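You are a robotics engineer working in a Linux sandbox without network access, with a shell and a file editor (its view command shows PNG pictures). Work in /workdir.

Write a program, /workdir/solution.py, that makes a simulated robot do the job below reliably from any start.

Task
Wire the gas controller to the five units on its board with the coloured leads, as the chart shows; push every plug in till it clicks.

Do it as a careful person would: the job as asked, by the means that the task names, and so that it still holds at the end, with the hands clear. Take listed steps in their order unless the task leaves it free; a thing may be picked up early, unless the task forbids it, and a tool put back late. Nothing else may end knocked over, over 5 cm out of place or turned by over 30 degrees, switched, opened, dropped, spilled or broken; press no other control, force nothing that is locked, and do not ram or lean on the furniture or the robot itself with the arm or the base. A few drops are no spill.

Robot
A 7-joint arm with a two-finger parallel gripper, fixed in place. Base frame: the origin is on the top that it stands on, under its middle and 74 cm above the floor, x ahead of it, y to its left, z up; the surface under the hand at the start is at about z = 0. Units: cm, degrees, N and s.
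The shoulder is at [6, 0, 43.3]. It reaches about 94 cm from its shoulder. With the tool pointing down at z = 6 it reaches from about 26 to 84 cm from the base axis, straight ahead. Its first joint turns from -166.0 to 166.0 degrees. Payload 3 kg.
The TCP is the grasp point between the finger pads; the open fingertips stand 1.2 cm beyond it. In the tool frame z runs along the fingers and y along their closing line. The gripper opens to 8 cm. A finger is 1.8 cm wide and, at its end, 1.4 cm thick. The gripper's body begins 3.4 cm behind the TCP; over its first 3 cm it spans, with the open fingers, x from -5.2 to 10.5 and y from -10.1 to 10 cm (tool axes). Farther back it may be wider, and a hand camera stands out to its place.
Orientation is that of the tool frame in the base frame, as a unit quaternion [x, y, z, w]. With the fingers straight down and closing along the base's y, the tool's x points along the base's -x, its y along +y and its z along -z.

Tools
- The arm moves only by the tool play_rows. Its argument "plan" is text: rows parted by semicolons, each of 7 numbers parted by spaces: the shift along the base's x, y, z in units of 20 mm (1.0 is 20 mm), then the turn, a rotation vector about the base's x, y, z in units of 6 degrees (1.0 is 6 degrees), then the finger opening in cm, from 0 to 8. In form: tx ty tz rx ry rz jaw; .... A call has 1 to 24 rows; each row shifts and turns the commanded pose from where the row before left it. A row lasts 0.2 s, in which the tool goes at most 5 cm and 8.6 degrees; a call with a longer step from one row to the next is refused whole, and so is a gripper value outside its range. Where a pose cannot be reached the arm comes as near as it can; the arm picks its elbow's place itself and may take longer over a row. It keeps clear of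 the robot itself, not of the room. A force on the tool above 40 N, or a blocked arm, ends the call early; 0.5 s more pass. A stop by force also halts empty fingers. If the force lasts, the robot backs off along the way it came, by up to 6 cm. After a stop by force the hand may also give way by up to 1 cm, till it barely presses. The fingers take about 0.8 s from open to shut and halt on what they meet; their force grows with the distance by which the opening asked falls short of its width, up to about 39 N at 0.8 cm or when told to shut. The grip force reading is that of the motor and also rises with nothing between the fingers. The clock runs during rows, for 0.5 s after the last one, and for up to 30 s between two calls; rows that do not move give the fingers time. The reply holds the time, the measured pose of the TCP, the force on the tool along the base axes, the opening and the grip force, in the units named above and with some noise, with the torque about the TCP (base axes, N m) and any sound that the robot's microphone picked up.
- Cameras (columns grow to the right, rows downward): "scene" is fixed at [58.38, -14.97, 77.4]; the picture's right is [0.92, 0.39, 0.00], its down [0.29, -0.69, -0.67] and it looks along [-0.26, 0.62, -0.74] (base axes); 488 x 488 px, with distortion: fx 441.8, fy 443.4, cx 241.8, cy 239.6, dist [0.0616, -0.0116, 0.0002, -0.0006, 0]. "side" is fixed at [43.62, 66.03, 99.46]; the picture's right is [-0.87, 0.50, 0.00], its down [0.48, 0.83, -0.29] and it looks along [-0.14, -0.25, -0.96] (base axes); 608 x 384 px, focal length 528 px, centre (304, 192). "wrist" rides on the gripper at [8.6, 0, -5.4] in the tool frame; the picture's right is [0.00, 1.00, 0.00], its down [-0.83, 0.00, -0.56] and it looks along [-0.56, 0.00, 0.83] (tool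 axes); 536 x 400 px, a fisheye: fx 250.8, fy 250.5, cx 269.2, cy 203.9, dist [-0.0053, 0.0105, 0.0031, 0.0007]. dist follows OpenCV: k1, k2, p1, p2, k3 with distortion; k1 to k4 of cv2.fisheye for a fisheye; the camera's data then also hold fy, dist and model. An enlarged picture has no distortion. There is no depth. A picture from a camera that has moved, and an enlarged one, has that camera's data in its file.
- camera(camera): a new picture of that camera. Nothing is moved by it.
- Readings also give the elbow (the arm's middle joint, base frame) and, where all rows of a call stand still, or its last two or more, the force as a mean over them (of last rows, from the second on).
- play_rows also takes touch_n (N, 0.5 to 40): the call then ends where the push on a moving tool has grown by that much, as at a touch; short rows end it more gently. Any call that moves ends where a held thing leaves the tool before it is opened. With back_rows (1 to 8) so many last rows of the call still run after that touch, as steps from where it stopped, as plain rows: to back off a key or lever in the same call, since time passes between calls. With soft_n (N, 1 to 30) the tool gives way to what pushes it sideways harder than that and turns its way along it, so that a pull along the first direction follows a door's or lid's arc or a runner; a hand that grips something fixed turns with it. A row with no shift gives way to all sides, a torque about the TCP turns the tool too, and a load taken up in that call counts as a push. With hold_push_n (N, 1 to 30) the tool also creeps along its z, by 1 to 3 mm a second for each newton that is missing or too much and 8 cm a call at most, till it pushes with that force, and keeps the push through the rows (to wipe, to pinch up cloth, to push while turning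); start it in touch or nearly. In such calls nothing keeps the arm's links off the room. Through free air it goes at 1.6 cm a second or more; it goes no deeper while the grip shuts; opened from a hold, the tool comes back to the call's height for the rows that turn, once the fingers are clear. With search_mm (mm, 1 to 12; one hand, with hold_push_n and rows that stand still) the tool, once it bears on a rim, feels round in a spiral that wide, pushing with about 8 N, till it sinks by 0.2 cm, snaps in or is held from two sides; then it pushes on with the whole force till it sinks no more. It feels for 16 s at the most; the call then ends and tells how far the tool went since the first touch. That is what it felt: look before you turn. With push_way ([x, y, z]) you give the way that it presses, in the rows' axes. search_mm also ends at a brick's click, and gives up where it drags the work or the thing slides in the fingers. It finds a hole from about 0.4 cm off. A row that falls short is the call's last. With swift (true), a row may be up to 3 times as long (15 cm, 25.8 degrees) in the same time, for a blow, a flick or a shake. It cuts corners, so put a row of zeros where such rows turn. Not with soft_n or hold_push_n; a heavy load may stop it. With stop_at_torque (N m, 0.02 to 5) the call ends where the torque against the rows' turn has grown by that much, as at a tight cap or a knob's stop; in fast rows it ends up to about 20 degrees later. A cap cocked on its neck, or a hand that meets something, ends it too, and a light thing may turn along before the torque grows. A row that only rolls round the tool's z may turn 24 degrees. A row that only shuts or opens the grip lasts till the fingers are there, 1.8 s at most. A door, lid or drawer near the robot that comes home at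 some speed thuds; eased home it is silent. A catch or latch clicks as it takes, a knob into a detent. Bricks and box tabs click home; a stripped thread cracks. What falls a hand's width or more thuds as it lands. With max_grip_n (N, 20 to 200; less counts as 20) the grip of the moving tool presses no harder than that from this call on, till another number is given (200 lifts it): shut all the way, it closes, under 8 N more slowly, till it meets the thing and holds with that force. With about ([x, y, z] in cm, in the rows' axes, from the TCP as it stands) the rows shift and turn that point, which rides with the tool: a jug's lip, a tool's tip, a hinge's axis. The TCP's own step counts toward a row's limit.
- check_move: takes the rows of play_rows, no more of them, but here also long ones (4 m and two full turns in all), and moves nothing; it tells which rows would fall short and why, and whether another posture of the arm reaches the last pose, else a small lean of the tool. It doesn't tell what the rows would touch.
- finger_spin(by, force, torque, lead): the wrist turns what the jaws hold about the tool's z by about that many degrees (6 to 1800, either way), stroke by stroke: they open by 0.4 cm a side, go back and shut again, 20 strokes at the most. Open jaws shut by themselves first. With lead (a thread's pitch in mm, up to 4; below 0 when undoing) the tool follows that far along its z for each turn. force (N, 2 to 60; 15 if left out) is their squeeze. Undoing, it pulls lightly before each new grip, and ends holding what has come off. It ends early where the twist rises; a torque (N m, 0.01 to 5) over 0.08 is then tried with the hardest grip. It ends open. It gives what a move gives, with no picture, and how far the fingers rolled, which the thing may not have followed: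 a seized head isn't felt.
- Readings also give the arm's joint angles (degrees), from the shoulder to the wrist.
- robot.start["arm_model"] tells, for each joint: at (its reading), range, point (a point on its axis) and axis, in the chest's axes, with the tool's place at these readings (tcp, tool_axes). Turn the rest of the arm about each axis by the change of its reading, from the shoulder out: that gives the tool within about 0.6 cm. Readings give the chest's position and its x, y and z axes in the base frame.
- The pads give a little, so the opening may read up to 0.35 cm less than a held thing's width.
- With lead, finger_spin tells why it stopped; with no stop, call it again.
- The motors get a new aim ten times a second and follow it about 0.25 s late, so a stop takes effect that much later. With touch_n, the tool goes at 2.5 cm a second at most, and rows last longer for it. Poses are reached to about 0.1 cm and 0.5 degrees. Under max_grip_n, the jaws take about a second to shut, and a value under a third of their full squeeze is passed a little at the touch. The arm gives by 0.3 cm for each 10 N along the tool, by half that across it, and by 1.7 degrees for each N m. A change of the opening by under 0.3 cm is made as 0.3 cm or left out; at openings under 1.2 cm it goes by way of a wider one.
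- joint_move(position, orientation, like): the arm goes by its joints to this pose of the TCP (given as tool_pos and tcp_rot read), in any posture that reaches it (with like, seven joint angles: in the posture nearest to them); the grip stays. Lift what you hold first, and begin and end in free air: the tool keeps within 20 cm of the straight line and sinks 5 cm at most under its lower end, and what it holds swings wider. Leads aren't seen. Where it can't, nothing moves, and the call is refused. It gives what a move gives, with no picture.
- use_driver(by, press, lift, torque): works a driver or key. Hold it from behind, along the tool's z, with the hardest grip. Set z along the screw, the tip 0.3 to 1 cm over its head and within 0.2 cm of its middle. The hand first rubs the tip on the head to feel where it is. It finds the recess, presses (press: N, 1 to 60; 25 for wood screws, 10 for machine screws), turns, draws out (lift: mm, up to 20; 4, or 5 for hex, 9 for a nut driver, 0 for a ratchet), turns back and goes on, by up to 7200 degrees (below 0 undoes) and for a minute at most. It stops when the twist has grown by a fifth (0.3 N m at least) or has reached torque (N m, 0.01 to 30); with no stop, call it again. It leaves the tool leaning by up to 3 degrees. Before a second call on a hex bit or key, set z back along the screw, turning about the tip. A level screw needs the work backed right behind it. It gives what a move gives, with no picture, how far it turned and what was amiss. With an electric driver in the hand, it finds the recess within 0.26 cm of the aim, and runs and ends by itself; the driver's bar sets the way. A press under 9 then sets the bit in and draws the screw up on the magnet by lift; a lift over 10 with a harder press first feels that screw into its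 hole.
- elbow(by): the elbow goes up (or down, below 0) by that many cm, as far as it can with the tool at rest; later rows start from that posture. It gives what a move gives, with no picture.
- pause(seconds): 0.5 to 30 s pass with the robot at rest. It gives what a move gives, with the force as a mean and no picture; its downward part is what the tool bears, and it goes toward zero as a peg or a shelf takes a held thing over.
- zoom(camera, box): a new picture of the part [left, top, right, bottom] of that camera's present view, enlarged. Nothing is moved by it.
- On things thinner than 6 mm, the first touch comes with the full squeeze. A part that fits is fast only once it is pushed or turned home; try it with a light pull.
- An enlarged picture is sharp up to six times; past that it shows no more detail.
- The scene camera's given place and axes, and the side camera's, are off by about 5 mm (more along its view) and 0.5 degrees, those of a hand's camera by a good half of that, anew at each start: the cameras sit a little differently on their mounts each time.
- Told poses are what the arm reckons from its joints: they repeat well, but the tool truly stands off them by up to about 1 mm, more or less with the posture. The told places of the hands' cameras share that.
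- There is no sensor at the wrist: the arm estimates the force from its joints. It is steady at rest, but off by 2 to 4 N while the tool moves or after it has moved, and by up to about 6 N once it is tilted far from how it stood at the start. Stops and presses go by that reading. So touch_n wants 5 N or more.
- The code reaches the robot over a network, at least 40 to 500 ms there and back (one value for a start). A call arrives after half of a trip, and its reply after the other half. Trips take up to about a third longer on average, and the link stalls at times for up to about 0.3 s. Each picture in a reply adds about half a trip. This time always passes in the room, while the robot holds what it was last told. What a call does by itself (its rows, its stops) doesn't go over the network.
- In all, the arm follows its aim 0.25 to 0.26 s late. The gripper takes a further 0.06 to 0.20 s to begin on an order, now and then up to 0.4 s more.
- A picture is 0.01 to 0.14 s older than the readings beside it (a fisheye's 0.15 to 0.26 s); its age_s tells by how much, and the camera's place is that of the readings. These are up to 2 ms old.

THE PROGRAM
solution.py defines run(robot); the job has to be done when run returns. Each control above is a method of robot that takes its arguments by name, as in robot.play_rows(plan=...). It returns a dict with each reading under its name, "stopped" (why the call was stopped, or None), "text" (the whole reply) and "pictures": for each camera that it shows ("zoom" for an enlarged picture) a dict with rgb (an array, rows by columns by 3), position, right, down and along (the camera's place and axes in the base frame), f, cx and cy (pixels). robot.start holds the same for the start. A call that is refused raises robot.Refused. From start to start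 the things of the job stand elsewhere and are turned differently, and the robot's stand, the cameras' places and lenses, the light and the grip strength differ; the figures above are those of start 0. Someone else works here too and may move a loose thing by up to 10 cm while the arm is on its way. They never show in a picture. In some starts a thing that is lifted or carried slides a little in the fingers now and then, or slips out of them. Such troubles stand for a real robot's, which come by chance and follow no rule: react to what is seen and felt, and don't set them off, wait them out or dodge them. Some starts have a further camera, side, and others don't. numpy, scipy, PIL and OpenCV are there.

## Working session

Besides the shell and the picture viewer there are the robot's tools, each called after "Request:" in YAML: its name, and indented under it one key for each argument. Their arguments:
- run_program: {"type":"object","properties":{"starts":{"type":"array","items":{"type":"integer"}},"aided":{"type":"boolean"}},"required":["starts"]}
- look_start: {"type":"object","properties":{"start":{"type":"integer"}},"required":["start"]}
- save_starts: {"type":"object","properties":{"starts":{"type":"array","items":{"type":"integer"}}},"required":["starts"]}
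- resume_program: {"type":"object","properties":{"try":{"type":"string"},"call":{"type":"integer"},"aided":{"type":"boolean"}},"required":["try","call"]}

Start 0 reads:
time: 0.0
tool_pos: [-7.14, 46.29, 34.76]
tcp_rot: [0.0, 1.0, 0.0, -0.001]
ft_force: [0.0, 0.0, 0.0]
torque: [0.0, 0.0, 0.0]
finger_gap: 8.0
finger_force: 0.1
joint angles: [58.0, -7.2, 47.6, 137.5, 7.3, 47.6, 100.4]
elbow: [1.61, 4.5, 75.4]
chest position: [-0.01, 0.01, 43.27]
chest axes: [[1.0, -0.0002, 0.0], [0.0002, 1.0, 0.0], [0.0, 0.0, 1.0]]
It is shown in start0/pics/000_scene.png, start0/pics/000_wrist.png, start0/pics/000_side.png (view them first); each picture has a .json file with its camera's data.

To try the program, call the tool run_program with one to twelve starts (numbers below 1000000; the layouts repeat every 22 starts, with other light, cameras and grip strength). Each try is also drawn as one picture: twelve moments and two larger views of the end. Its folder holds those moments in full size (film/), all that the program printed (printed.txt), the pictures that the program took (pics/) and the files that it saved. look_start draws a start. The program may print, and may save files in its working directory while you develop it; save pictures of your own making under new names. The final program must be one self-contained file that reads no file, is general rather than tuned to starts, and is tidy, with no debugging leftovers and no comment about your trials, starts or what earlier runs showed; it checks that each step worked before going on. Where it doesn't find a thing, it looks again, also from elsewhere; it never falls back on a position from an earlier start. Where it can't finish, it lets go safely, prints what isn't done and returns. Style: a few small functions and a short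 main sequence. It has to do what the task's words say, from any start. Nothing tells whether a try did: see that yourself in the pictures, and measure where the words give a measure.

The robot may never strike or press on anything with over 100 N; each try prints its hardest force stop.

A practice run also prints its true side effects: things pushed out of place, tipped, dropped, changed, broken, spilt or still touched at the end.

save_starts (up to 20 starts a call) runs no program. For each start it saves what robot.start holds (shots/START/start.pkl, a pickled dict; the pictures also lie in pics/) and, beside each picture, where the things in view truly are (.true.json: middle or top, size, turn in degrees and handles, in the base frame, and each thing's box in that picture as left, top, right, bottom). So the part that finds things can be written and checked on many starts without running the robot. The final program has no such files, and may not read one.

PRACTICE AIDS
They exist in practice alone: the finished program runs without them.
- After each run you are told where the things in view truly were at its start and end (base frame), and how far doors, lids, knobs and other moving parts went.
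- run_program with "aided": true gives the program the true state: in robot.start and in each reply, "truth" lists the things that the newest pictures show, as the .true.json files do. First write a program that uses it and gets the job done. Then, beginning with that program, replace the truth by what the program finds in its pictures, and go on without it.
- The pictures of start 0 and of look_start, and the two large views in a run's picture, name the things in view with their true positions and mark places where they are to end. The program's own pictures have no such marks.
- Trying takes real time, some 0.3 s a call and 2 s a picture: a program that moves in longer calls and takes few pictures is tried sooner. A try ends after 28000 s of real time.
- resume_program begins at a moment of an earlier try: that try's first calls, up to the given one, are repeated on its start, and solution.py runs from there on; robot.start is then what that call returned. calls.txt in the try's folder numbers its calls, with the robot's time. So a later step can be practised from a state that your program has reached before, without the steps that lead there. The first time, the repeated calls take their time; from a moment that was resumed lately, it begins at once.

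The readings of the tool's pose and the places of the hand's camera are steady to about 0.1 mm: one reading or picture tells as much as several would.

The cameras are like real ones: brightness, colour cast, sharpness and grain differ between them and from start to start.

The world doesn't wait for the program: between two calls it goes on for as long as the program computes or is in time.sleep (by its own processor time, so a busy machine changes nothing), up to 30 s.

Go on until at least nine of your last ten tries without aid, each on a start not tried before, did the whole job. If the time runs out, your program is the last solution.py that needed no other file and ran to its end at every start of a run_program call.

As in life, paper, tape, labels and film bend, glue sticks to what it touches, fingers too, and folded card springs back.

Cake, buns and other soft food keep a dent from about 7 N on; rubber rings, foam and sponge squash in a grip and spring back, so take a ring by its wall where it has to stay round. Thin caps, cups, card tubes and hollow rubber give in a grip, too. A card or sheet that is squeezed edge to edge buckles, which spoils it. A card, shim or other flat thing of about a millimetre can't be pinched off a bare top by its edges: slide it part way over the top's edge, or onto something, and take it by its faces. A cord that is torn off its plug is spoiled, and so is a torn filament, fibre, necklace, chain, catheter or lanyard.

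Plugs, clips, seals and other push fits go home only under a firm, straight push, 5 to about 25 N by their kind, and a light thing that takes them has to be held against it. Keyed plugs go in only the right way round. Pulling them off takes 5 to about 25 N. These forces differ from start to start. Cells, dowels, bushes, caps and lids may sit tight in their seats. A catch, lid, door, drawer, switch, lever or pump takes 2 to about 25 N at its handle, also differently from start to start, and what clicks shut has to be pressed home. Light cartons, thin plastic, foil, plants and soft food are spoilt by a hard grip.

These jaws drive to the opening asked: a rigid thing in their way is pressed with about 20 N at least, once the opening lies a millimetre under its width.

```bash
cd /workdir; ls -laR . | head -50; cat start0/pics/*.json; nproc; free -g; python3 -c "import cv2, scipy, numpy; print(cv2.__version__, scipy.__version__, numpy.__version__)"
```

```text
.:
total 16
drwxr-xr-x  4 agent agent 4096 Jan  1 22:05 .
drwxr-xr-x 22 root  root  4096 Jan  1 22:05 ..
drwxr-xr-x  2 agent agent 4096 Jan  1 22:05 pics
drwxr-xr-x  3 agent agent 4096 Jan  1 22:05 start0

./pics:
total 8
drwxr-xr-x 2 agent agent 4096 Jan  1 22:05 .
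drwxr-xr-x 4 agent agent 4096 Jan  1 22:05 ..

./start0:
total 12
drwxr-xr-x 3 agent agent 4096 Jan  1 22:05 .
drwxr-xr-x 4 agent agent 4096 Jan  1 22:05 ..
drwxr-xr-x 2 agent agent 4096 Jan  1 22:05 pics

./start0/pics:
total 1104
drwxr-xr-x 2 agent agent   4096 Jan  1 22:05 .
drwxr-xr-x 3 agent agent   4096 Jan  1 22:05 ..
-rw-r--r-- 1 agent agent    272 Jan  1  1970 000_scene.json
-rw-r--r-- 1 agent agent 346639 Jan  1  1970 000_scene.png
-rw-r--r-- 1 agent agent    194 Jan  1  1970 000_side.json
-rw-r--r-- 1 agent agent 414876 Jan  1  1970 000_side.png
-rw-r--r-- 1 agent agent    267 Jan  1  1970 000_wrist.json
-rw-r--r-- 1 agent agent 340345 Jan  1  1970 000_wrist.png
{"position": [58.38, -14.97, 77.4], "right": [0.9229, 0.385, 0.0], "down": [0.2868, -0.6875, -0.6671], "along": [-0.2569, 0.6157, -0.7449], "f": 441.8, "cx": 241.8, "cy": 239.6, "fy": 443.4, "dist": [0.0616, -0.0116, 0.0002, -0.0006, 0], "model": "radial", "age_s": 0.048}{"position": [43.62, 66.03, 99.46], "right": [-0.8656, 0.5007, 0.0], "down": [0.4793, 0.8285, -0.2896], "along": [-0.145, -0.2507, -0.9572], "f": 527.5, "cx": 304.0, "cy": 192.0, "age_s": 0.044}{"position": [-15.72, 46.23, 40.38], "right": [0.0001, 1.0, 0.0005], "down": [0.827, -0.0004, 0.5622], "along": [0.5622, 0.0004, -0.827], "f": 250.8, "cx": 269.2, "cy": 203.9, "fy": 250.5, "dist": [-0.0053, 0.0105, 0.0031, 0.0007], "model": "fisheye", "age_s": 0.162}2
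               total        used        free      shared  buff/cache   available
Mem:               3           0           3           0           0           3
Swap:              0           0           0
4.12.0 1.16.1 2.3.5
```

View /workdir/start0/pics/000_scene.png

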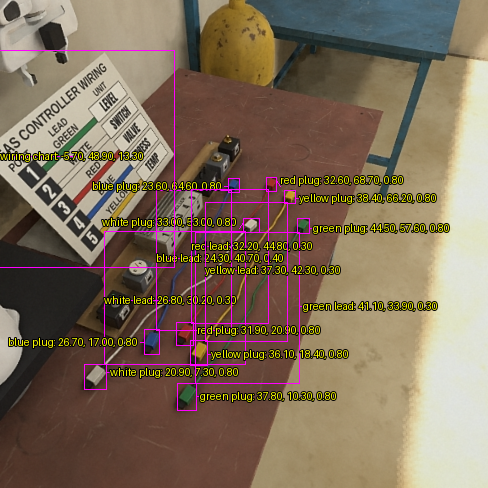

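View /workdir/start0/pics/000_wrist.png

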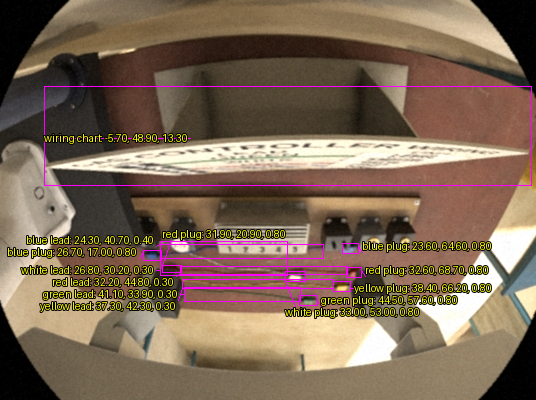

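View /workdir/start0/pics/000_side.png

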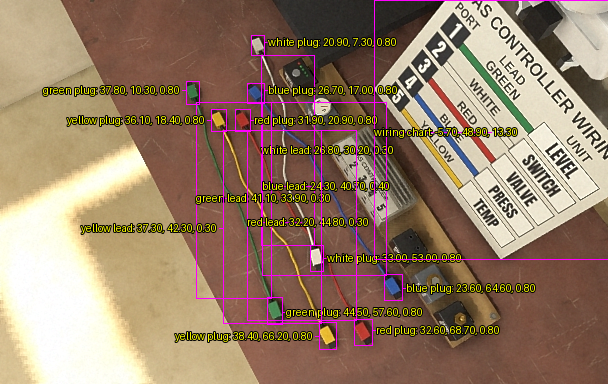

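Request:
save_starts:
  starts: [0,1,2,3,4,5,6,7,8,9,10,11,12,13,14,15,16,17,18,19]

```text
shots/0: start.pkl, pics/000_scene.true.json, pics/000_wrist.true.json, pics/000_side.true.json
shots/1: start.pkl, pics/000_scene.true.json, pics/000_wrist.true.json, pics/000_side.true.json
shots/2: start.pkl, pics/000_scene.true.json, pics/000_wrist.true.json, pics/000_side.true.json
shots/3: start.pkl, pics/000_scene.true.json, pics/000_wrist.true.json, pics/000_side.true.json
shots/4: start.pkl, pics/000_scene.true.json, pics/000_wrist.true.json, pics/000_side.true.json
shots/5: start.pkl, pics/000_scene.true.json, pics/000_wrist.true.json, pics/000_side.true.json
shots/6: start.pkl, pics/000_scene.true.json, pics/000_wrist.true.json, pics/000_side.true.json
shots/7: start.pkl, pics/000_scene.true.json, pics/000_wrist.true.json, pics/000_side.true.json
shots/8: start.pkl, pics/000_scene.true.json, pics/000_wrist.true.json, pics/000_side.true.json
shots/9: start.pkl, pics/000_scene.true.json, pics/000_wrist.true.json, pics/000_side.true.json
shots/10: start.pkl, pics/000_scene.true.json, pics/000_wrist.true.json, pics/000_side.true.json
shots/11: start.pkl, pics/000_scene.true.json, pics/000_wrist.true.json, pics/000_side.true.json
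shots/12: start.pkl, pics/000_scene.true.json, pics/000_wrist.true.json, pics/000_side.true.json
shots/13: start.pkl, pics/000_scene.true.json, pics/000_wrist.true.json, pics/000_side.true.json
shots/14: start.pkl, pics/000_scene.true.json, pics/000_wrist.true.json, pics/000_side.true.json
shots/15: start.pkl, pics/000_scene.true.json, pics/000_wrist.true.json, pics/000_side.true.json
shots/16: start.pkl, pics/000_scene.true.json, pics/000_wrist.true.json, pics/000_side.true.json
shots/17: start.pkl, pics/000_scene.true.json, pics/000_wrist.true.json, pics/000_side.true.json
shots/18: start.pkl, pics/000_scene.true.json, pics/000_wrist.true.json, pics/000_side.true.json
shots/19: start.pkl, pics/000_scene.true.json, pics/000_wrist.true.json, pics/000_side.true.json
```

Request:
look_start:
  start: 1

```text
time: 0.0
tool_pos: [-4.23, 43.83, 31.86]
tcp_rot: [0.0, 1.0, 0.001, 0.0]
ft_force: [0.0, 0.0, 0.0]
torque: [0.0, 0.0, 0.0]
finger_gap: 8.0
finger_force: 0.0
joint angles: [61.7, -9.1, 41.9, 144.9, 9.0, 42.2, 96.5]
elbow: [1.72, 3.51, 75.51]
chest position: [0.0, -0.0, 43.29]
chest axes: [[1.0, -0.0002, 0.0], [0.0002, 1.0, 0.0], [0.0, 0.0, 1.0]]
pictures: runs/002_start1/pics/000_scene.png, runs/002_start1/pics/000_wrist.png, runs/002_start1/pics/000_side.png
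```

Request:
save_starts:
  starts: [20,21,22,23,24,25,26,27,28,29,30,31,32,33,34,35,36,37,38,39]

```text
shots/20: start.pkl, pics/000_scene.true.json, pics/000_wrist.true.json, pics/000_side.true.json
shots/21: start.pkl, pics/000_scene.true.json, pics/000_wrist.true.json, pics/000_side.true.json
shots/22: start.pkl, pics/000_scene.true.json, pics/000_wrist.true.json, pics/000_side.true.json
shots/23: start.pkl, pics/000_scene.true.json, pics/000_wrist.true.json, pics/000_side.true.json
shots/24: start.pkl, pics/000_scene.true.json, pics/000_wrist.true.json, pics/000_side.true.json
shots/25: start.pkl, pics/000_scene.true.json, pics/000_wrist.true.json, pics/000_side.true.json
shots/26: start.pkl, pics/000_scene.true.json, pics/000_wrist.true.json, pics/000_side.true.json
shots/27: start.pkl, pics/000_scene.true.json, pics/000_wrist.true.json, pics/000_side.true.json
shots/28: start.pkl, pics/000_scene.true.json, pics/000_wrist.true.json, pics/000_side.true.json
shots/29: start.pkl, pics/000_scene.true.json, pics/000_wrist.true.json, pics/000_side.true.json
shots/30: start.pkl, pics/000_scene.true.json, pics/000_wrist.true.json, pics/000_side.true.json
shots/31: start.pkl, pics/000_scene.true.json, pics/000_wrist.true.json, pics/000_side.true.json
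shots/32: start.pkl, pics/000_scene.true.json, pics/000_wrist.true.json, pics/000_side.true.json
shots/33: start.pkl, pics/000_scene.true.json, pics/000_wrist.true.json, pics/000_side.true.json
shots/34: start.pkl, pics/000_scene.true.json, pics/000_wrist.true.json, pics/000_side.true.json
shots/35: start.pkl, pics/000_scene.true.json, pics/000_wrist.true.json, pics/000_side.true.json
shots/36: start.pkl, pics/000_scene.true.json, pics/000_wrist.true.json, pics/000_side.true.json
shots/37: start.pkl, pics/000_scene.true.json, pics/000_wrist.true.json, pics/000_side.true.json
shots/38: start.pkl, pics/000_scene.true.json, pics/000_wrist.true.json, pics/000_side.true.json
shots/39: start.pkl, pics/000_scene.true.json, pics/000_wrist.true.json, pics/000_side.true.json
```

```bash
cd /workdir; ls -R shots/0; cat shots/0/pics/000_scene.true.json; echo; python3 -c "
import pickle
s=pickle.load(open('shots/0/start.pkl','rb'))
for k,v in s.items():
    if k=='pictures':
        for c,p in v.items():
            print(c,{a:(b if a!='rgb' else b.shape) for a,b in p.items()})
    else: print(k,repr(v))
"
```

```text
shots/0:
pics
start.pkl

shots/0/pics:
000_scene.json
000_scene.png
000_scene.true.json
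000_side.json
000_side.png
000_side.true.json
000_wrist.json
000_wrist.png
000_wrist.true.json
{"time_s": 0.0, "things": [{"name": "white lead", "centre": [26.8, 30.2, 0.3], "corners": [[32.4, 50.6, 0.8], [32.4, 50.6, 0.8], [21.2, 9.8, 0.8], [21.2, 9.8, 0.8]], "top_z": 0.9, "box": [104, 231, 245, 364]}, {"name": "white plug", "centre": [20.9, 7.3, 0.8], "size": [1.8, 1.6, 4.4], "yaw": 173.0, "tilt": 90, "foot_top_z": [0.0, 1.6], "box": [84, 364, 106, 389]}, {"name": "white plug", "centre": [33.0, 53.0, 0.8], "size": [1.8, 1.6, 4.4], "yaw": -15.0, "tilt": 90, "foot_top_z": [0.0, 1.6], "box": [243, 218, 259, 232]}, {"name": "green lead", "centre": [41.1, 33.9, 0.3], "corners": [[44.1, 55.1, 0.8], [44.1, 55.1, 0.8], [38.2, 12.7, 0.8], [38.2, 12.7, 0.8]], "top_z": 0.9, "box": [195, 232, 299, 383]}, {"name": "green plug", "centre": [37.8, 10.3, 0.8], "size": [1.8, 1.6, 4.4], "yaw": 172.0, "tilt": 90, "foot_top_z": [0.0, 1.6], "box": [177, 383, 196, 410]}, {"name": "green plug", "centre": [44.5, 57.6, 0.8], "size": [1.8, 1.6, 4.4], "yaw": -8.0, "tilt": 90, "foot_top_z": [0.0, 1.6], "box": [297, 218, 309, 233]}, {"name": "blue lead", "centre": [24.3, 40.7, 0.4], "corners": [[26.4, 19.5, 0.9], [23.6, 62.1, 0.8], [23.6, 62.1, 0.8], [26.4, 19.5, 0.9]], "top_z": 1.0, "box": [156, 190, 231, 330]}, {"name": "blue plug", "centre": [26.7, 17.0, 0.8], "size": [1.8, 1.6, 4.4], "yaw": -173.0, "tilt": 89, "foot_top_z": [0.0, 1.7], "box": [144, 329, 159, 354]}, {"name": "blue plug", "centre": [23.6, 64.6, 0.8], "size": [1.8, 1.6, 4.4], "yaw": 0.0, "tilt": 90, "foot_top_z": [0.0, 1.6], "box": [228, 178, 239, 192]}, {"name": "red lead", "centre": [32.2, 44.8, 0.3], "corners": [[31.9, 23.4, 0.8], [32.5, 66.2, 0.8], [32.5, 66.2, 0.8], [31.9, 23.4, 0.8]], "top_z": 0.9, "box": [191, 189, 268, 323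]}, {"name": "red plug", "centre": [31.9, 20.9, 0.8], "size": [1.8, 1.6, 4.4], "yaw": 179.0, "tilt": 90, "foot_top_z": [0.0, 1.6], "box": [176, 322, 193, 345]}, {"name": "red plug", "centre": [32.6, 68.7, 0.8], "size": [1.8, 1.6, 4.4], "yaw": -1.0, "tilt": 90, "foot_top_z": [0.0, 1.6], "box": [266, 177, 276, 191]}, {"name": "yellow lead", "centre": [37.3, 42.3, 0.3], "corners": [[38.3, 63.7, 0.8], [38.3, 63.7, 0.8], [36.2, 20.9, 0.8], [36.2, 20.9, 0.8]], "top_z": 0.9, "box": [205, 202, 287, 341]}, {"name": "yellow plug", "centre": [36.1, 18.4, 0.8], "size": [1.8, 1.6, 4.4], "yaw": 177.0, "tilt": 90, "foot_top_z": [0.0, 1.6], "box": [190, 340, 207, 365]}, {"name": "yellow plug", "centre": [38.4, 66.2, 0.8], "size": [1.8, 1.6, 4.4], "yaw": -3.0, "tilt": 90, "foot_top_z": [0.0, 1.6], "box": [284, 190, 295, 203]}, {"name": "wiring chart", "centre": [-5.7, 48.9, 13.3], "size": [42.0, 19.3, 26.5], "yaw": 92.0, "tilt": 0, "foot_top_z": [0.0, 26.5], "box": [-9, 50, 174, 267]}]}
stopped None
text 'time: 0.0\ntool_pos: [-7.14, 46.29, 34.76]\ntcp_rot: [0.0, 1.0, 0.0, -0.001]\nft_force: [0.0, 0.0, 0.0]\ntorque: [0.0, 0.0, 0.0]\nfinger_gap: 8.0\nfinger_force: 0.1\njoint angles: [58.0, -7.2, 47.6, 137.5, 7.3, 47.6, 100.4]\nelbow: [1.61, 4.5, 75.4]\nchest position: [-0.01, 0.01, 43.27]\nchest axes: [[1.0, -0.0002, 0.0], [0.0002, 1.0, 0.0], [0.0, 0.0, 1.0]]'
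time 0.0
tool_pos [-7.14, 46.29, 34.76]
tcp_rot [0.0, 1.0, 0.0, -0.001]
ft_force [0.0, 0.0, 0.0]
torque [0.0, 0.0, 0.0]
finger_gap 8.0
finger_force 0.1
joint angles [58.0, -7.2, 47.6, 137.5, 7.3, 47.6, 100.4]
elbow [1.61, 4.5, 75.4]
chest position [-0.01, 0.01, 43.27]
chest axes [[1.0, -0.0002, 0.0], [0.0002, 1.0, 0.0], [0.0, 0.0, 1.0]]
scene {'position': array([ 58.38, -14.97,  77.4 ]), 'right': array([0.9229, 0.385 , 0.    ]), 'down': array([ 0.2868, -0.6875, -0.6671]), 'along': array([-0.2569,  0.6157, -0.7449]), 'f': 441.8, 'cx': 241.8, 'cy': 239.6, 'fy': 443.4, 'dist': array([ 0.0616, -0.0116,  0.0002, -0.0006,  0.    ]), 'model': 'radial', 'age_s': 0.048, 'rgb': (488, 488, 3)}
wrist {'position': array([-15.72,  46.23,  40.38]), 'right': array([1.e-04, 1.e+00, 5.e-04]), 'down': array([ 8.270e-01, -4.000e-04,  5.622e-01]), 'along': array([ 5.622e-01,  4.000e-04, -8.270e-01]), 'f': 250.8, 'cx': 269.2, 'cy': 203.9, 'fy': 250.5, 'dist': array([-0.0053,  0.0105,  0.0031,  0.0007]), 'model': 'fisheye', 'age_s': 0.162, 'rgb': (400, 536, 3)}
side {'position': array([43.62, 66.03, 99.46]), 'right': array([-0.8656,  0.5007,  0.    ]), 'down': array([ 0.4793,  0.8285, -0.2896]), 'along': array([-0.145 , -0.2507, -0.9572]), 'f': 527.5, 'cx': 304.0, 'cy': 192.0, 'age_s': 0.044, 'rgb': (384, 608, 3)}
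arm_model {'at': [57.97, -7.24, 47.64, 137.54, 7.32, 47.6, 100.4], 'range': [[-164.0, 164.0], [-99.0, 99.0], [-164.0, 164.0], [6.0, 174.0], [-164.0, 164.0], [-33.0, 179.0], [-209.0, 119.0]], 'point': [[6.0, 0.0, 0.0], [6.0, 0.0, 0.0], [3.89, -3.37, 31.35], [1.65, 4.53, 32.05], [-5.54, 37.65, 12.19], [-5.54, 37.65, 12.19], [-7.14, 46.29, 1.48]], 'axis': [[0.0, 0.0, 1.0], [-0.8478, 0.5304, 0.0], [-0.0668, -0.1068, 0.992], [-0.96, -0.2641, -0.0931], [-0.1343, 0.7258, -0.6746], [-0.9835, -0.181, 0.001], [-0.0009, -0.0007, -1.0]], 'slides': [False, False, False, False, False, False, False], 'tcp': [-7.15, 46.29, -8.52], 'tool_axes': [[-1.0, -0.0005, 0.0009], [-0.0005, 1.0, -0.0007], [-0.0009, -0.0007, -1.0]]}
```

```bash
cd /workdir; mkdir -p v; cat > mont.py <<'E'
import sys,pickle,cv2,numpy as np
def mont(imgs,cols,out,scale=1):
    h=max(i.shape[0] for i in imgs); w=max(i.shape[1] for i in imgs)
    rows=(len(imgs)+cols-1)//cols
    M=np.zeros((rows*h,cols*w,3),np.uint8)
    for k,i in enumerate(imgs):
        M[k//cols*h:k//cols*h+i.shape[0],k%cols*w:k%cols*w+i.shape[1]]=i
    if scale!=1: M=cv2.resize(M,None,fx=scale,fy=scale,interpolation=cv2.INTER_AREA if scale<1 else cv2.INTER_CUBIC)
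    cv2.imwrite(out,M[:,:,::-1])
if __name__=='__main__':
    cam=sys.argv[1]; a,b=int(sys.argv[2]),int(sys.argv[3])
    L=[]
    for s in range(a,b):
        d=pickle.load(open(f'shots/{s}/start.pkl','rb'))
        if cam in d['pictures']:
            im=d['pictures'][cam]['rgb'].copy(); cv2.putText(im,str(s),(5,20),0,0.7,(255,0,255),2); L.append(im)
    mont(L,int(sys.argv[4]),'v/m.png')
E
python3 mont.py scene 0 12 4; cp v/m.png v/a.png; python3 mont.py scene 12 24 4; cp v/m.png v/b.png; python3 mont.py side 0 12 3;  cp v/m.png v/c.png; ls shots/*/pics/000_side.png | wc -l
```

```text
40
```

View /workdir/v/a.png

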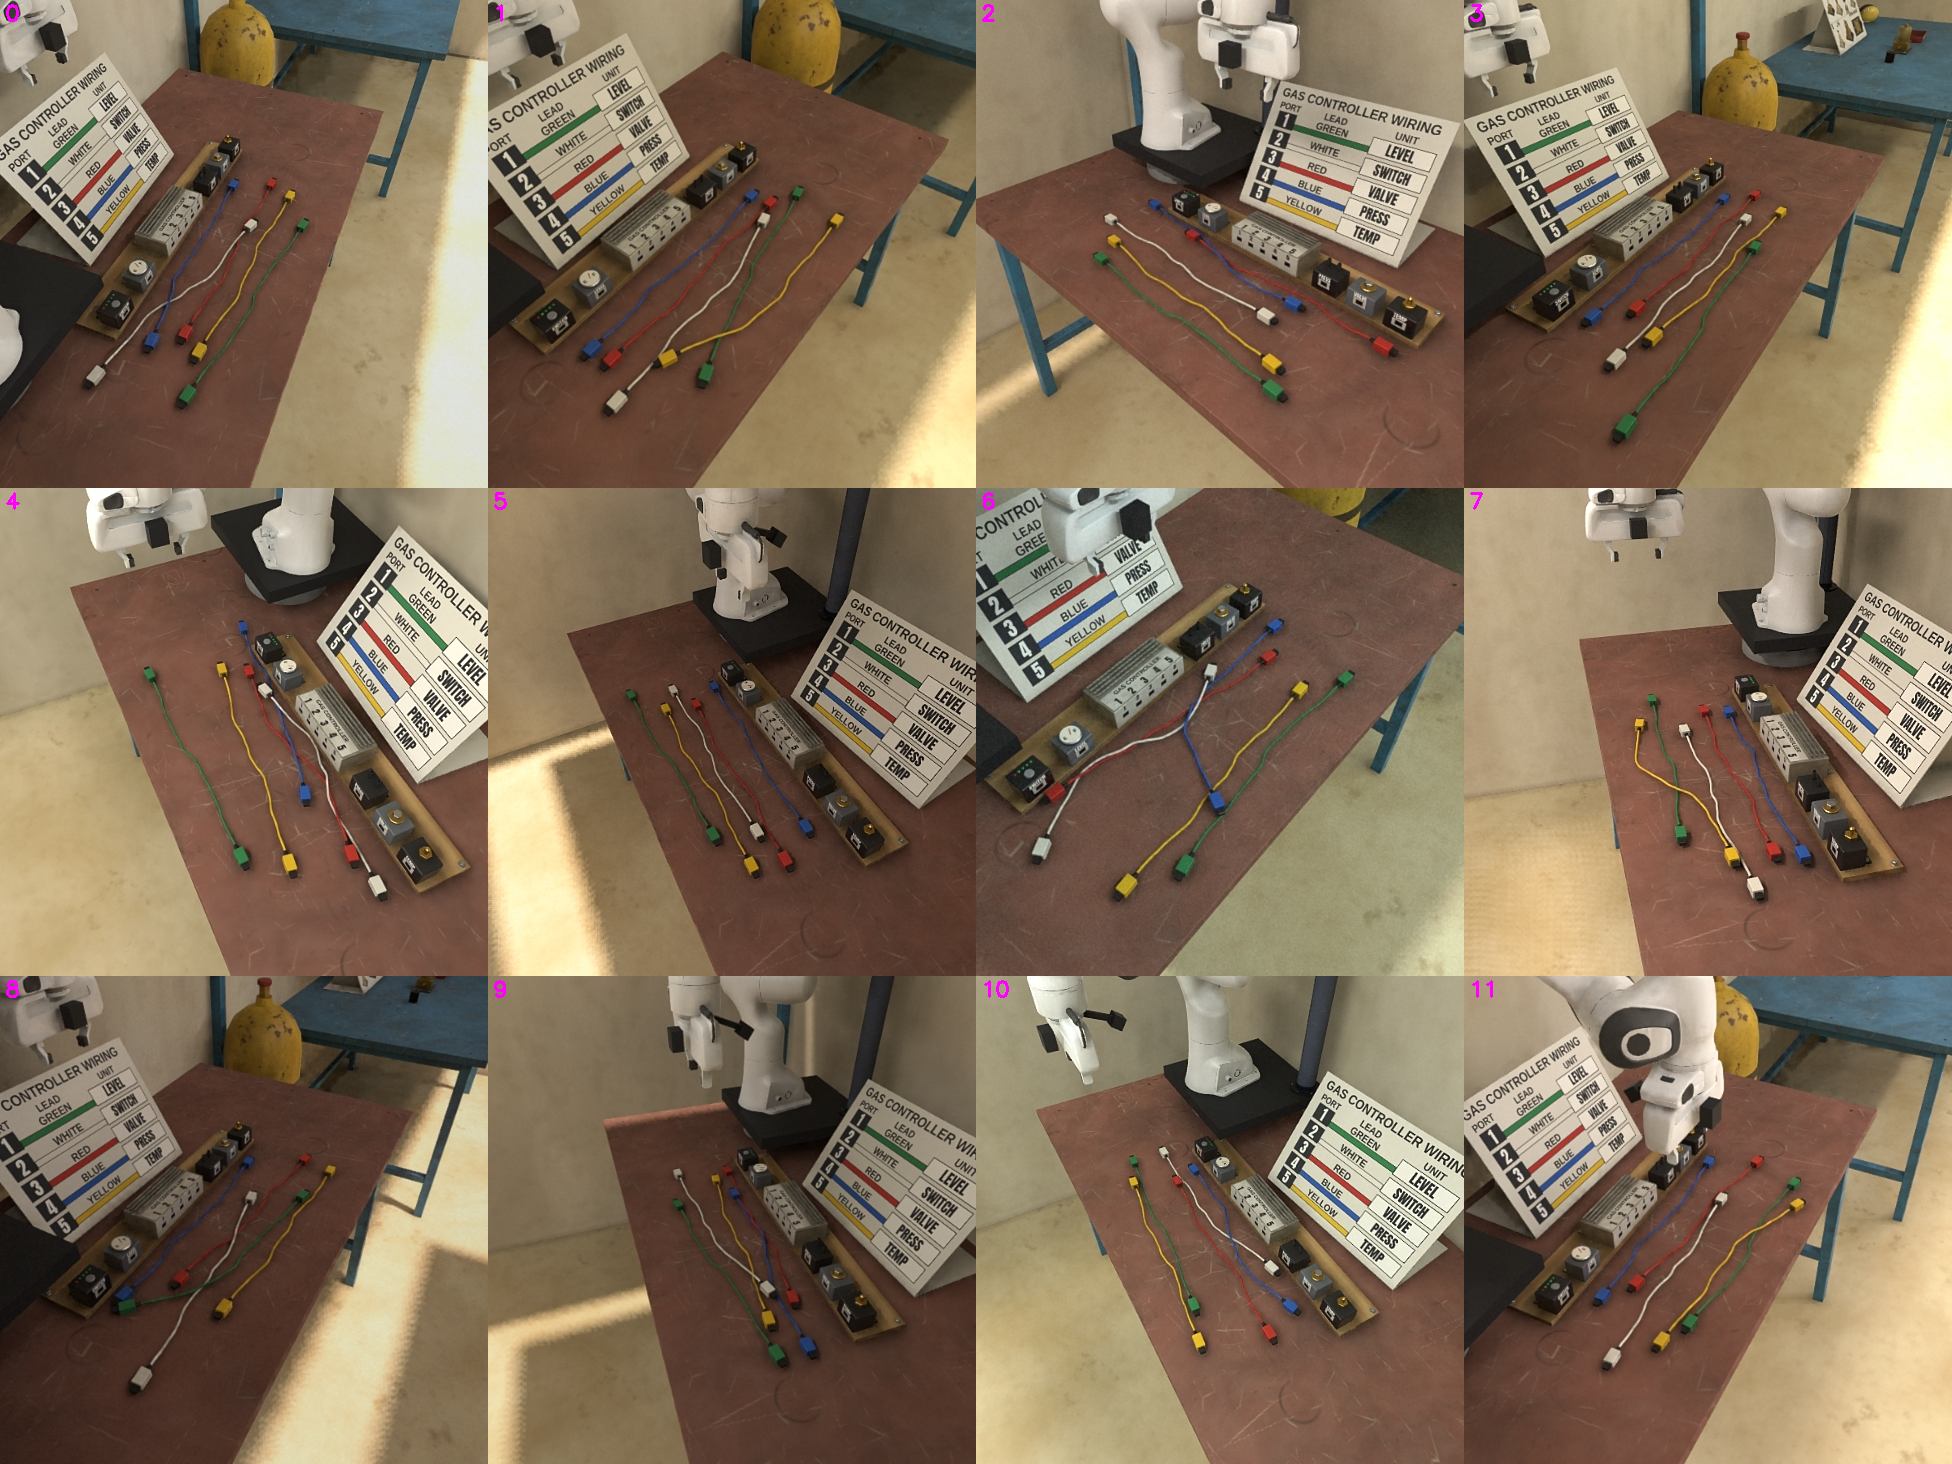

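View /workdir/v/c.png

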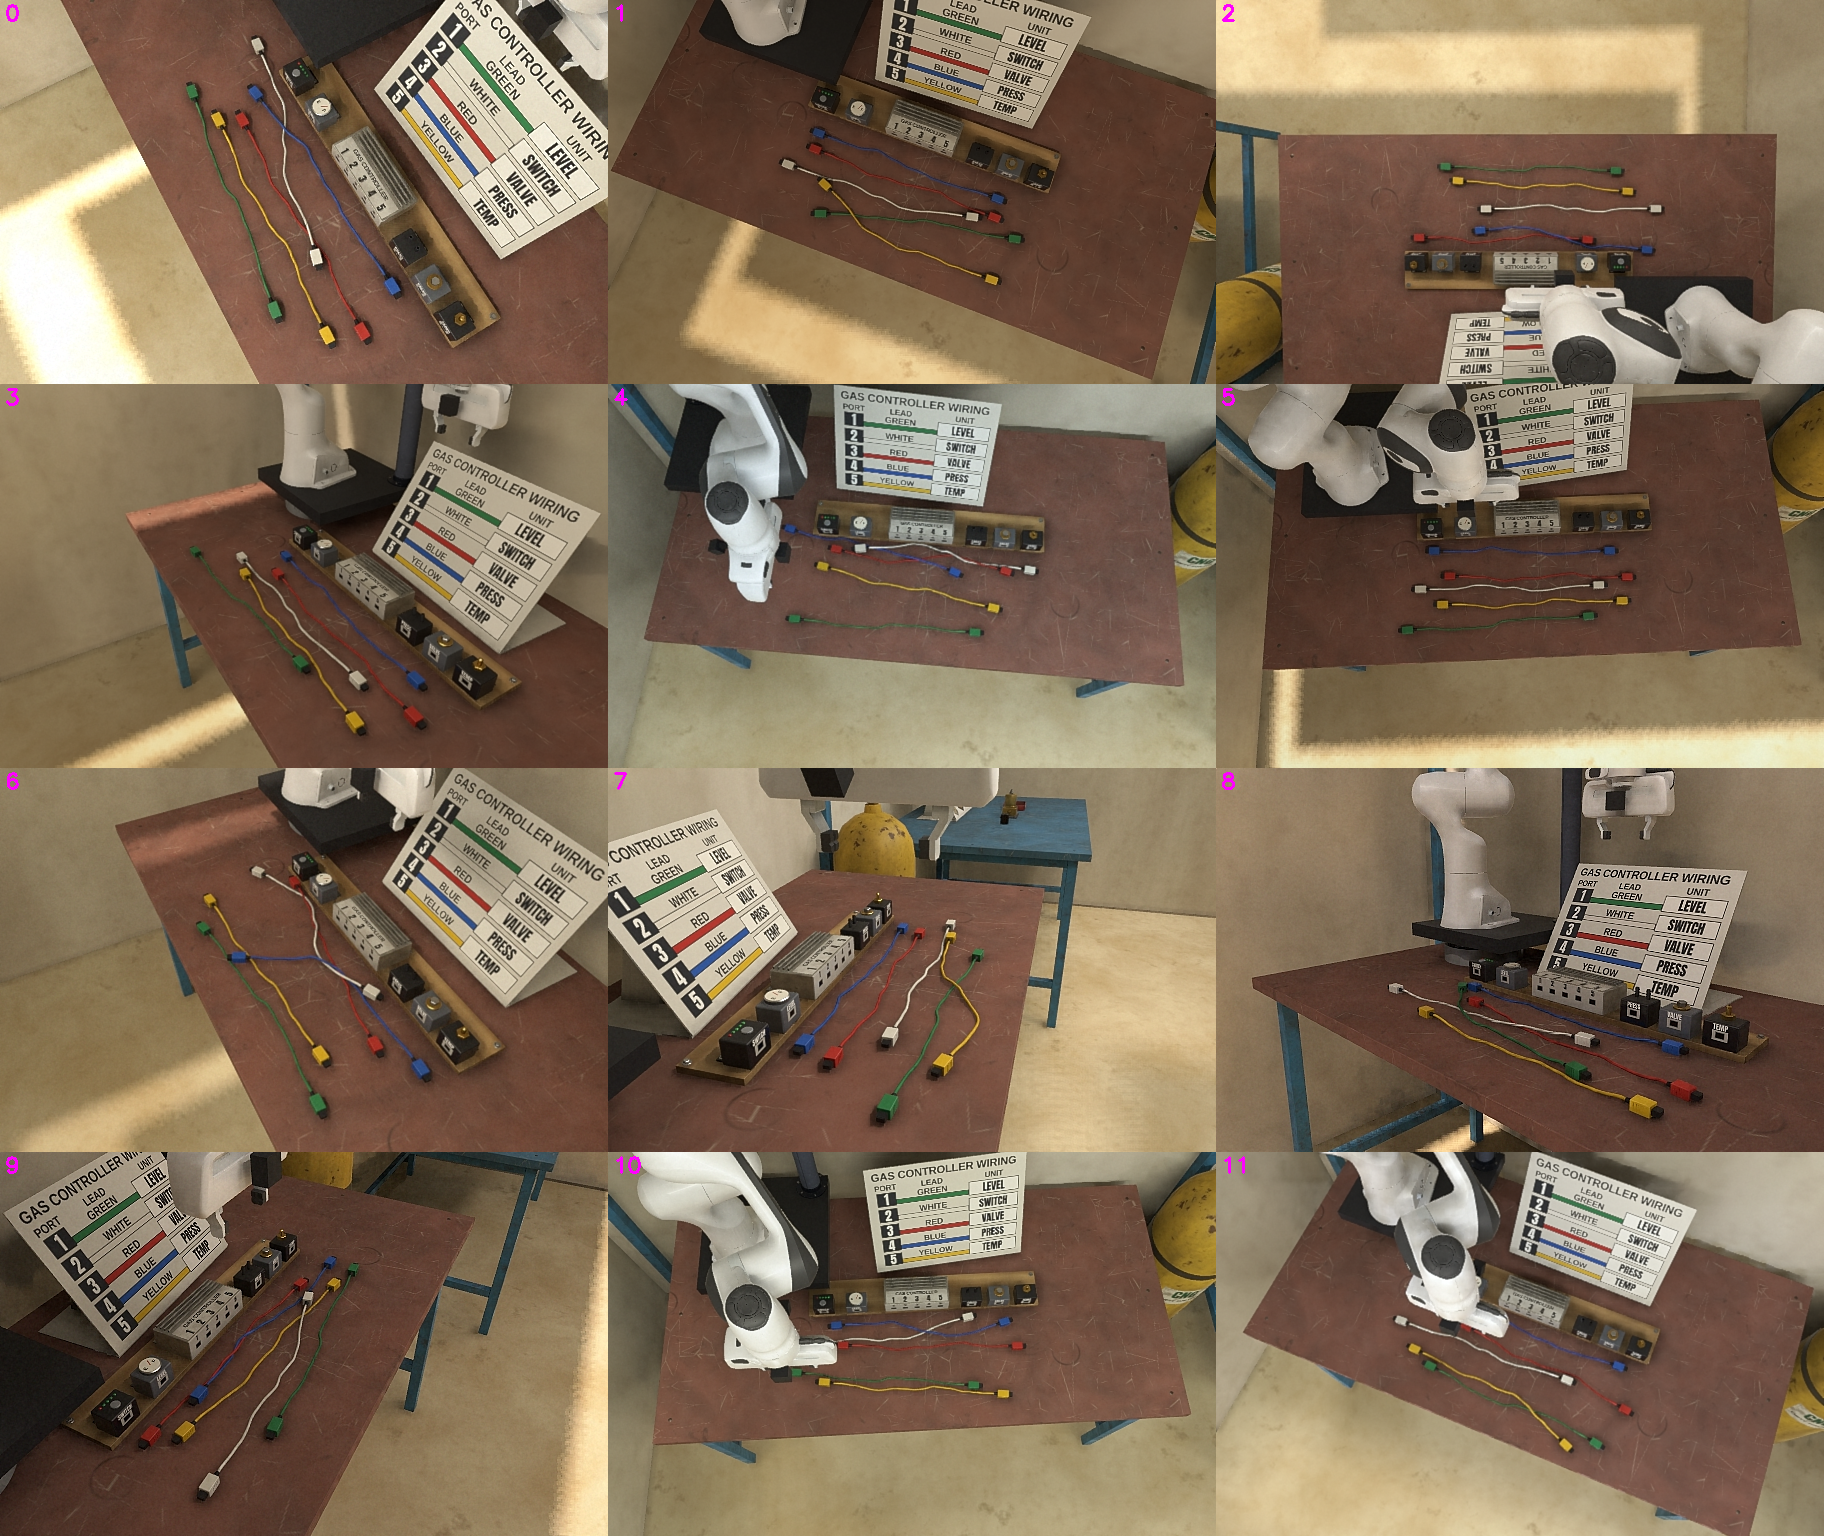

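View /workdir/v/b.png

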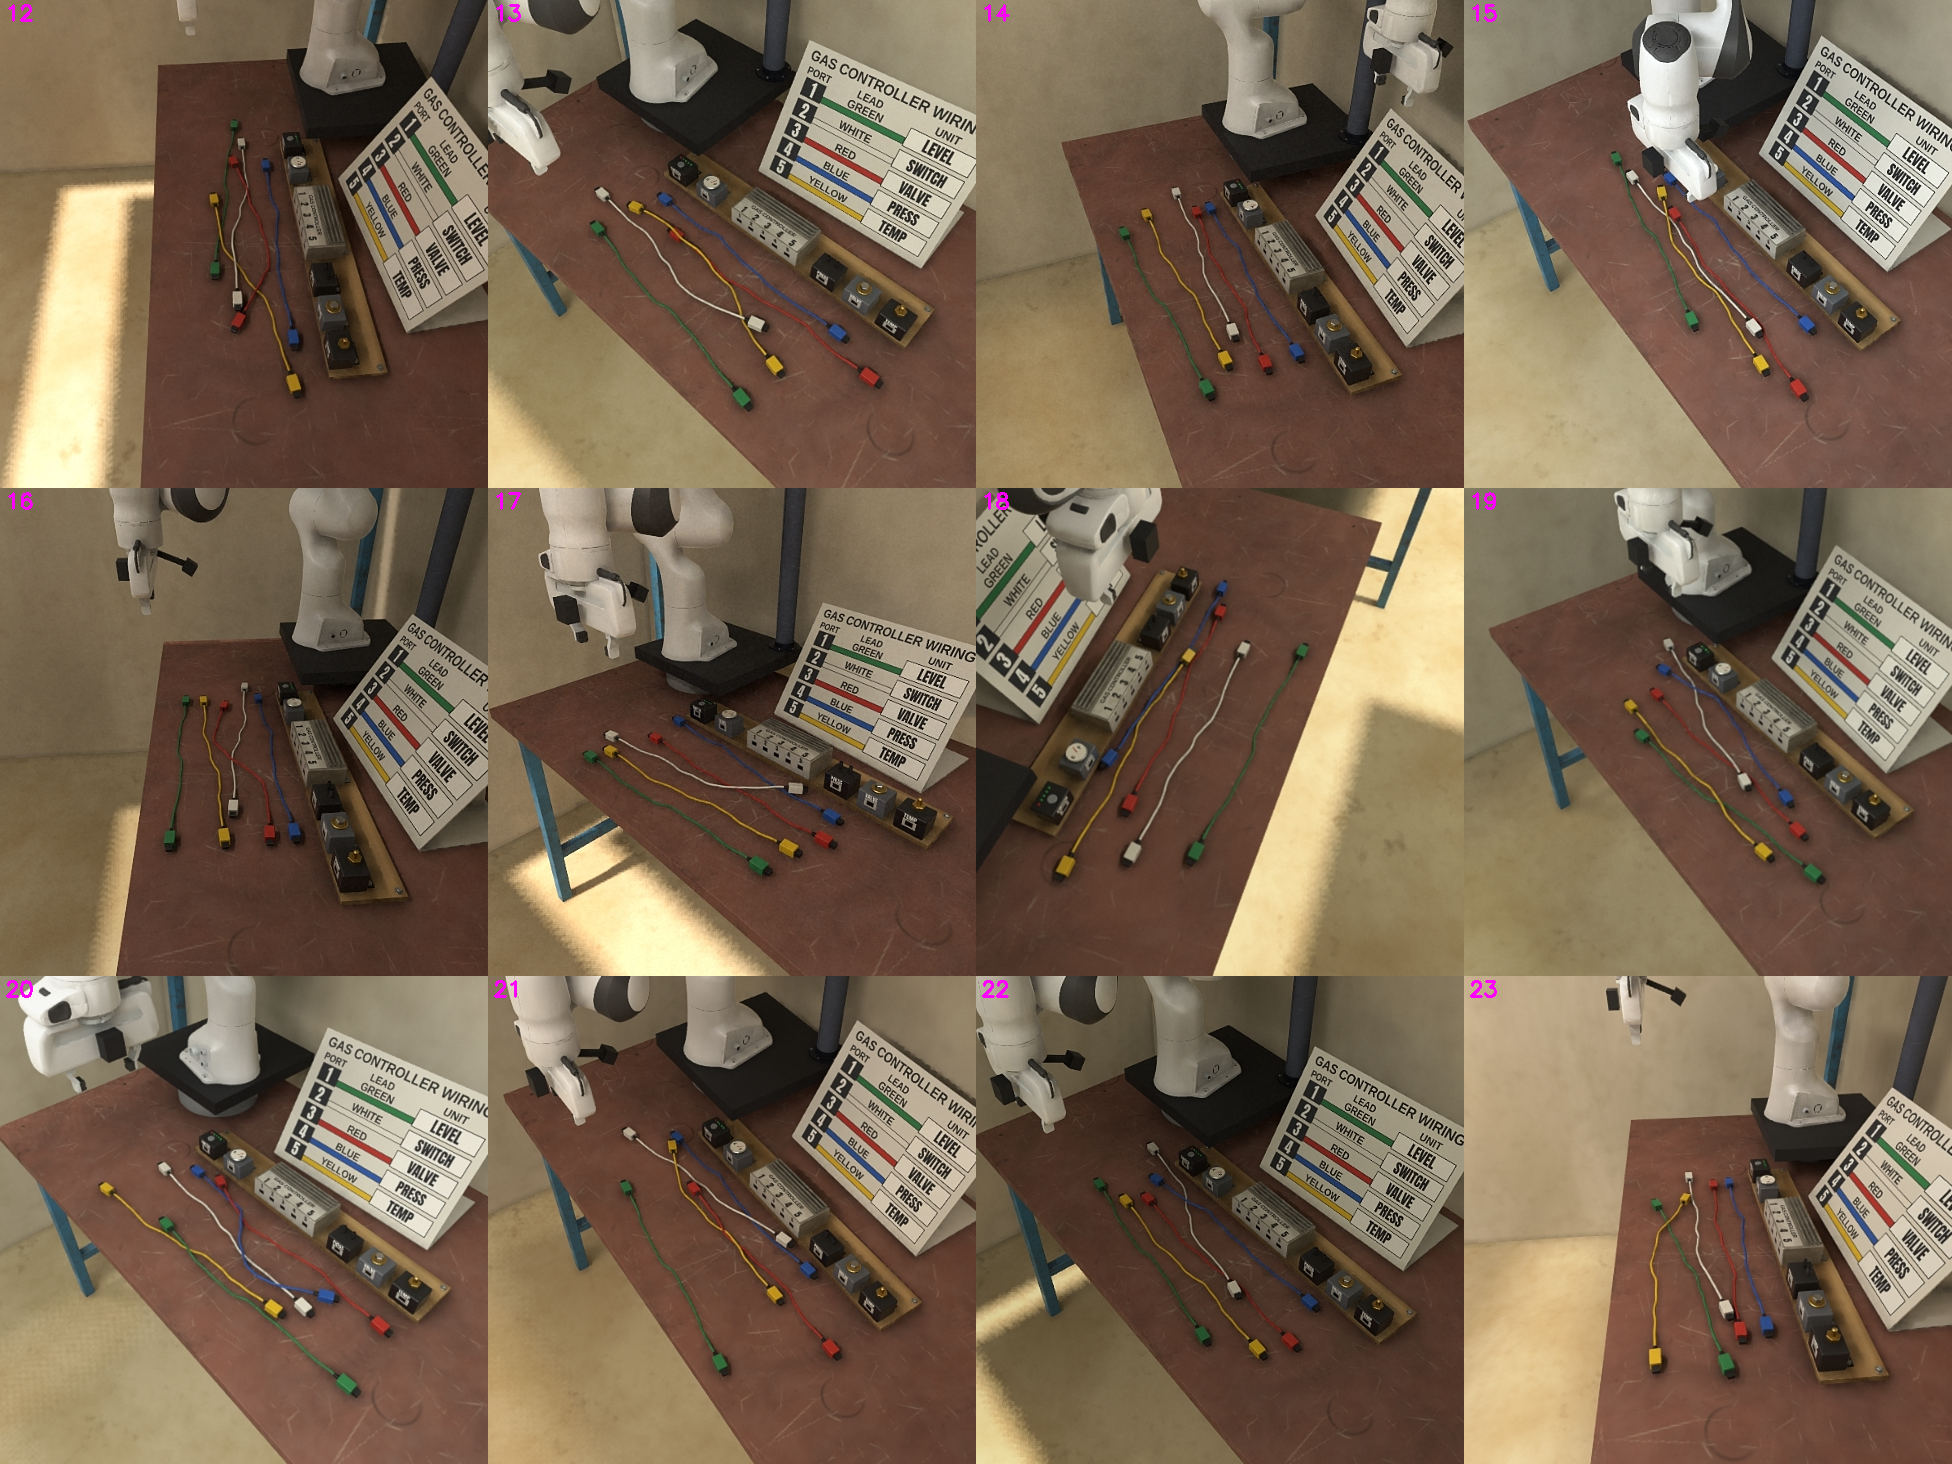

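```bash
cd /workdir; cat > tr.py <<'E'
import json,pickle,glob,sys
def truth(s):
    out={}
    for f in glob.glob(f'shots/{s}/pics/*.true.json'):
        for t in json.load(open(f))['things']:
            out[(t['name'],tuple(t['centre']))]=t
    return list(out.values())
if __name__=='__main__':
  for s in range(0,26):
    d=pickle.load(open(f'shots/{s}/start.pkl','rb'))
    T=truth(s)
    ch=[t for t in T if t['name']=='wiring chart'][0]
    print(s,d['tool_pos'],d['tcp_rot'],'chest',d['chest position'],'chart',ch['centre'],ch['yaw'],set(t['name'] for t in T if 'plug' not in t['name'] and 'lead' not in t['name'])-{'wiring chart'})
    print('    ',' '.join('%s(%.0f,%.0f,%.1f|%.0f,%.0f)'%(t['name'][0],*t['centre'],t['yaw'],t['tilt']) for t in sorted(T,key=lambda t:(t['name'],t['centre'][1])) if 'plug' in t['name']))
E
python3 tr.py
```

```text
0 [-7.14, 46.29, 34.76] [0.0, 1.0, 0.0, -0.001] chest [-0.01, 0.01, 43.27] chart [-5.7, 48.9, 13.3] 92.0 set()
     b(27,17,0.8|-173,89) b(24,65,0.8|0,90) g(38,10,0.8|172,90) g(44,58,0.8|-8,90) r(32,21,0.8|179,90) r(33,69,0.8|-1,90) w(21,7,0.8|173,90) w(33,53,0.8|-15,90) y(36,18,0.8|177,90) y(38,66,0.8|-3,90)
1 [-4.23, 43.83, 31.86] [0.0, 1.0, 0.001, 0.0] chest [0.0, -0.0, 43.29] chart [-3.2, 48.9, 13.3] 92.0 set()
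     b(26,20,0.8|-180,90) b(26,68,0.8|0,90) g(44,28,0.8|-160,90) g(34,75,0.8|13,90) r(30,21,0.8|179,90) r(30,69,0.8|0,90) w(36,16,0.8|-179,90) w(32,64,0.8|12,90) y(37,27,0.8|157,89) y(45,73,0.8|2,90)
2 [19.37, 38.67, 35.56] [0.001, 1.0, 0.001, 0.001] chest [-0.01, -0.01, 43.31] chart [-6.5, 44.6, 13.3] 93.0 set()
     b(21,11,0.8|174,90) b(26,58,0.8|4,90) g(43,20,0.8|179,90) g(44,68,0.8|-1,90) r(24,27,0.8|176,90) r(24,75,0.8|0,90) w(32,9,0.8|-180,90) w(32,56,0.8|0,90) y(37,16,0.8|176,90) y(40,64,0.8|-4,90)
3 [-7.2, 40.42, 31.64] [0.0, 1.0, 0.0, 0.0] chest [-0.0, -0.0, 43.31] chart [-4.4, 51.5, 13.3] 86.0 set()
     b(24,21,0.8|179,90) b(25,69,0.8|-1,90) g(43,7,0.8|-177,90) g(40,55,0.8|3,90) r(30,27,0.8|179,90) r(31,75,0.8|-1,90) w(34,16,0.8|-179,90) w(34,64,0.8|1,90) y(37,23,0.8|176,90) y(40,71,0.8|-4,90)Traceback (most recent call last):
  File "/workdir/tr.py", line 12, in <module>
    ch=[t for t in T if t['name']=='wiring chart'][0]
       ~~~~~~~~~~~~~~~~~~~~~~~~~~~~~~~~~~~~~~~~~~~^^^
IndexError: list index out of range
```

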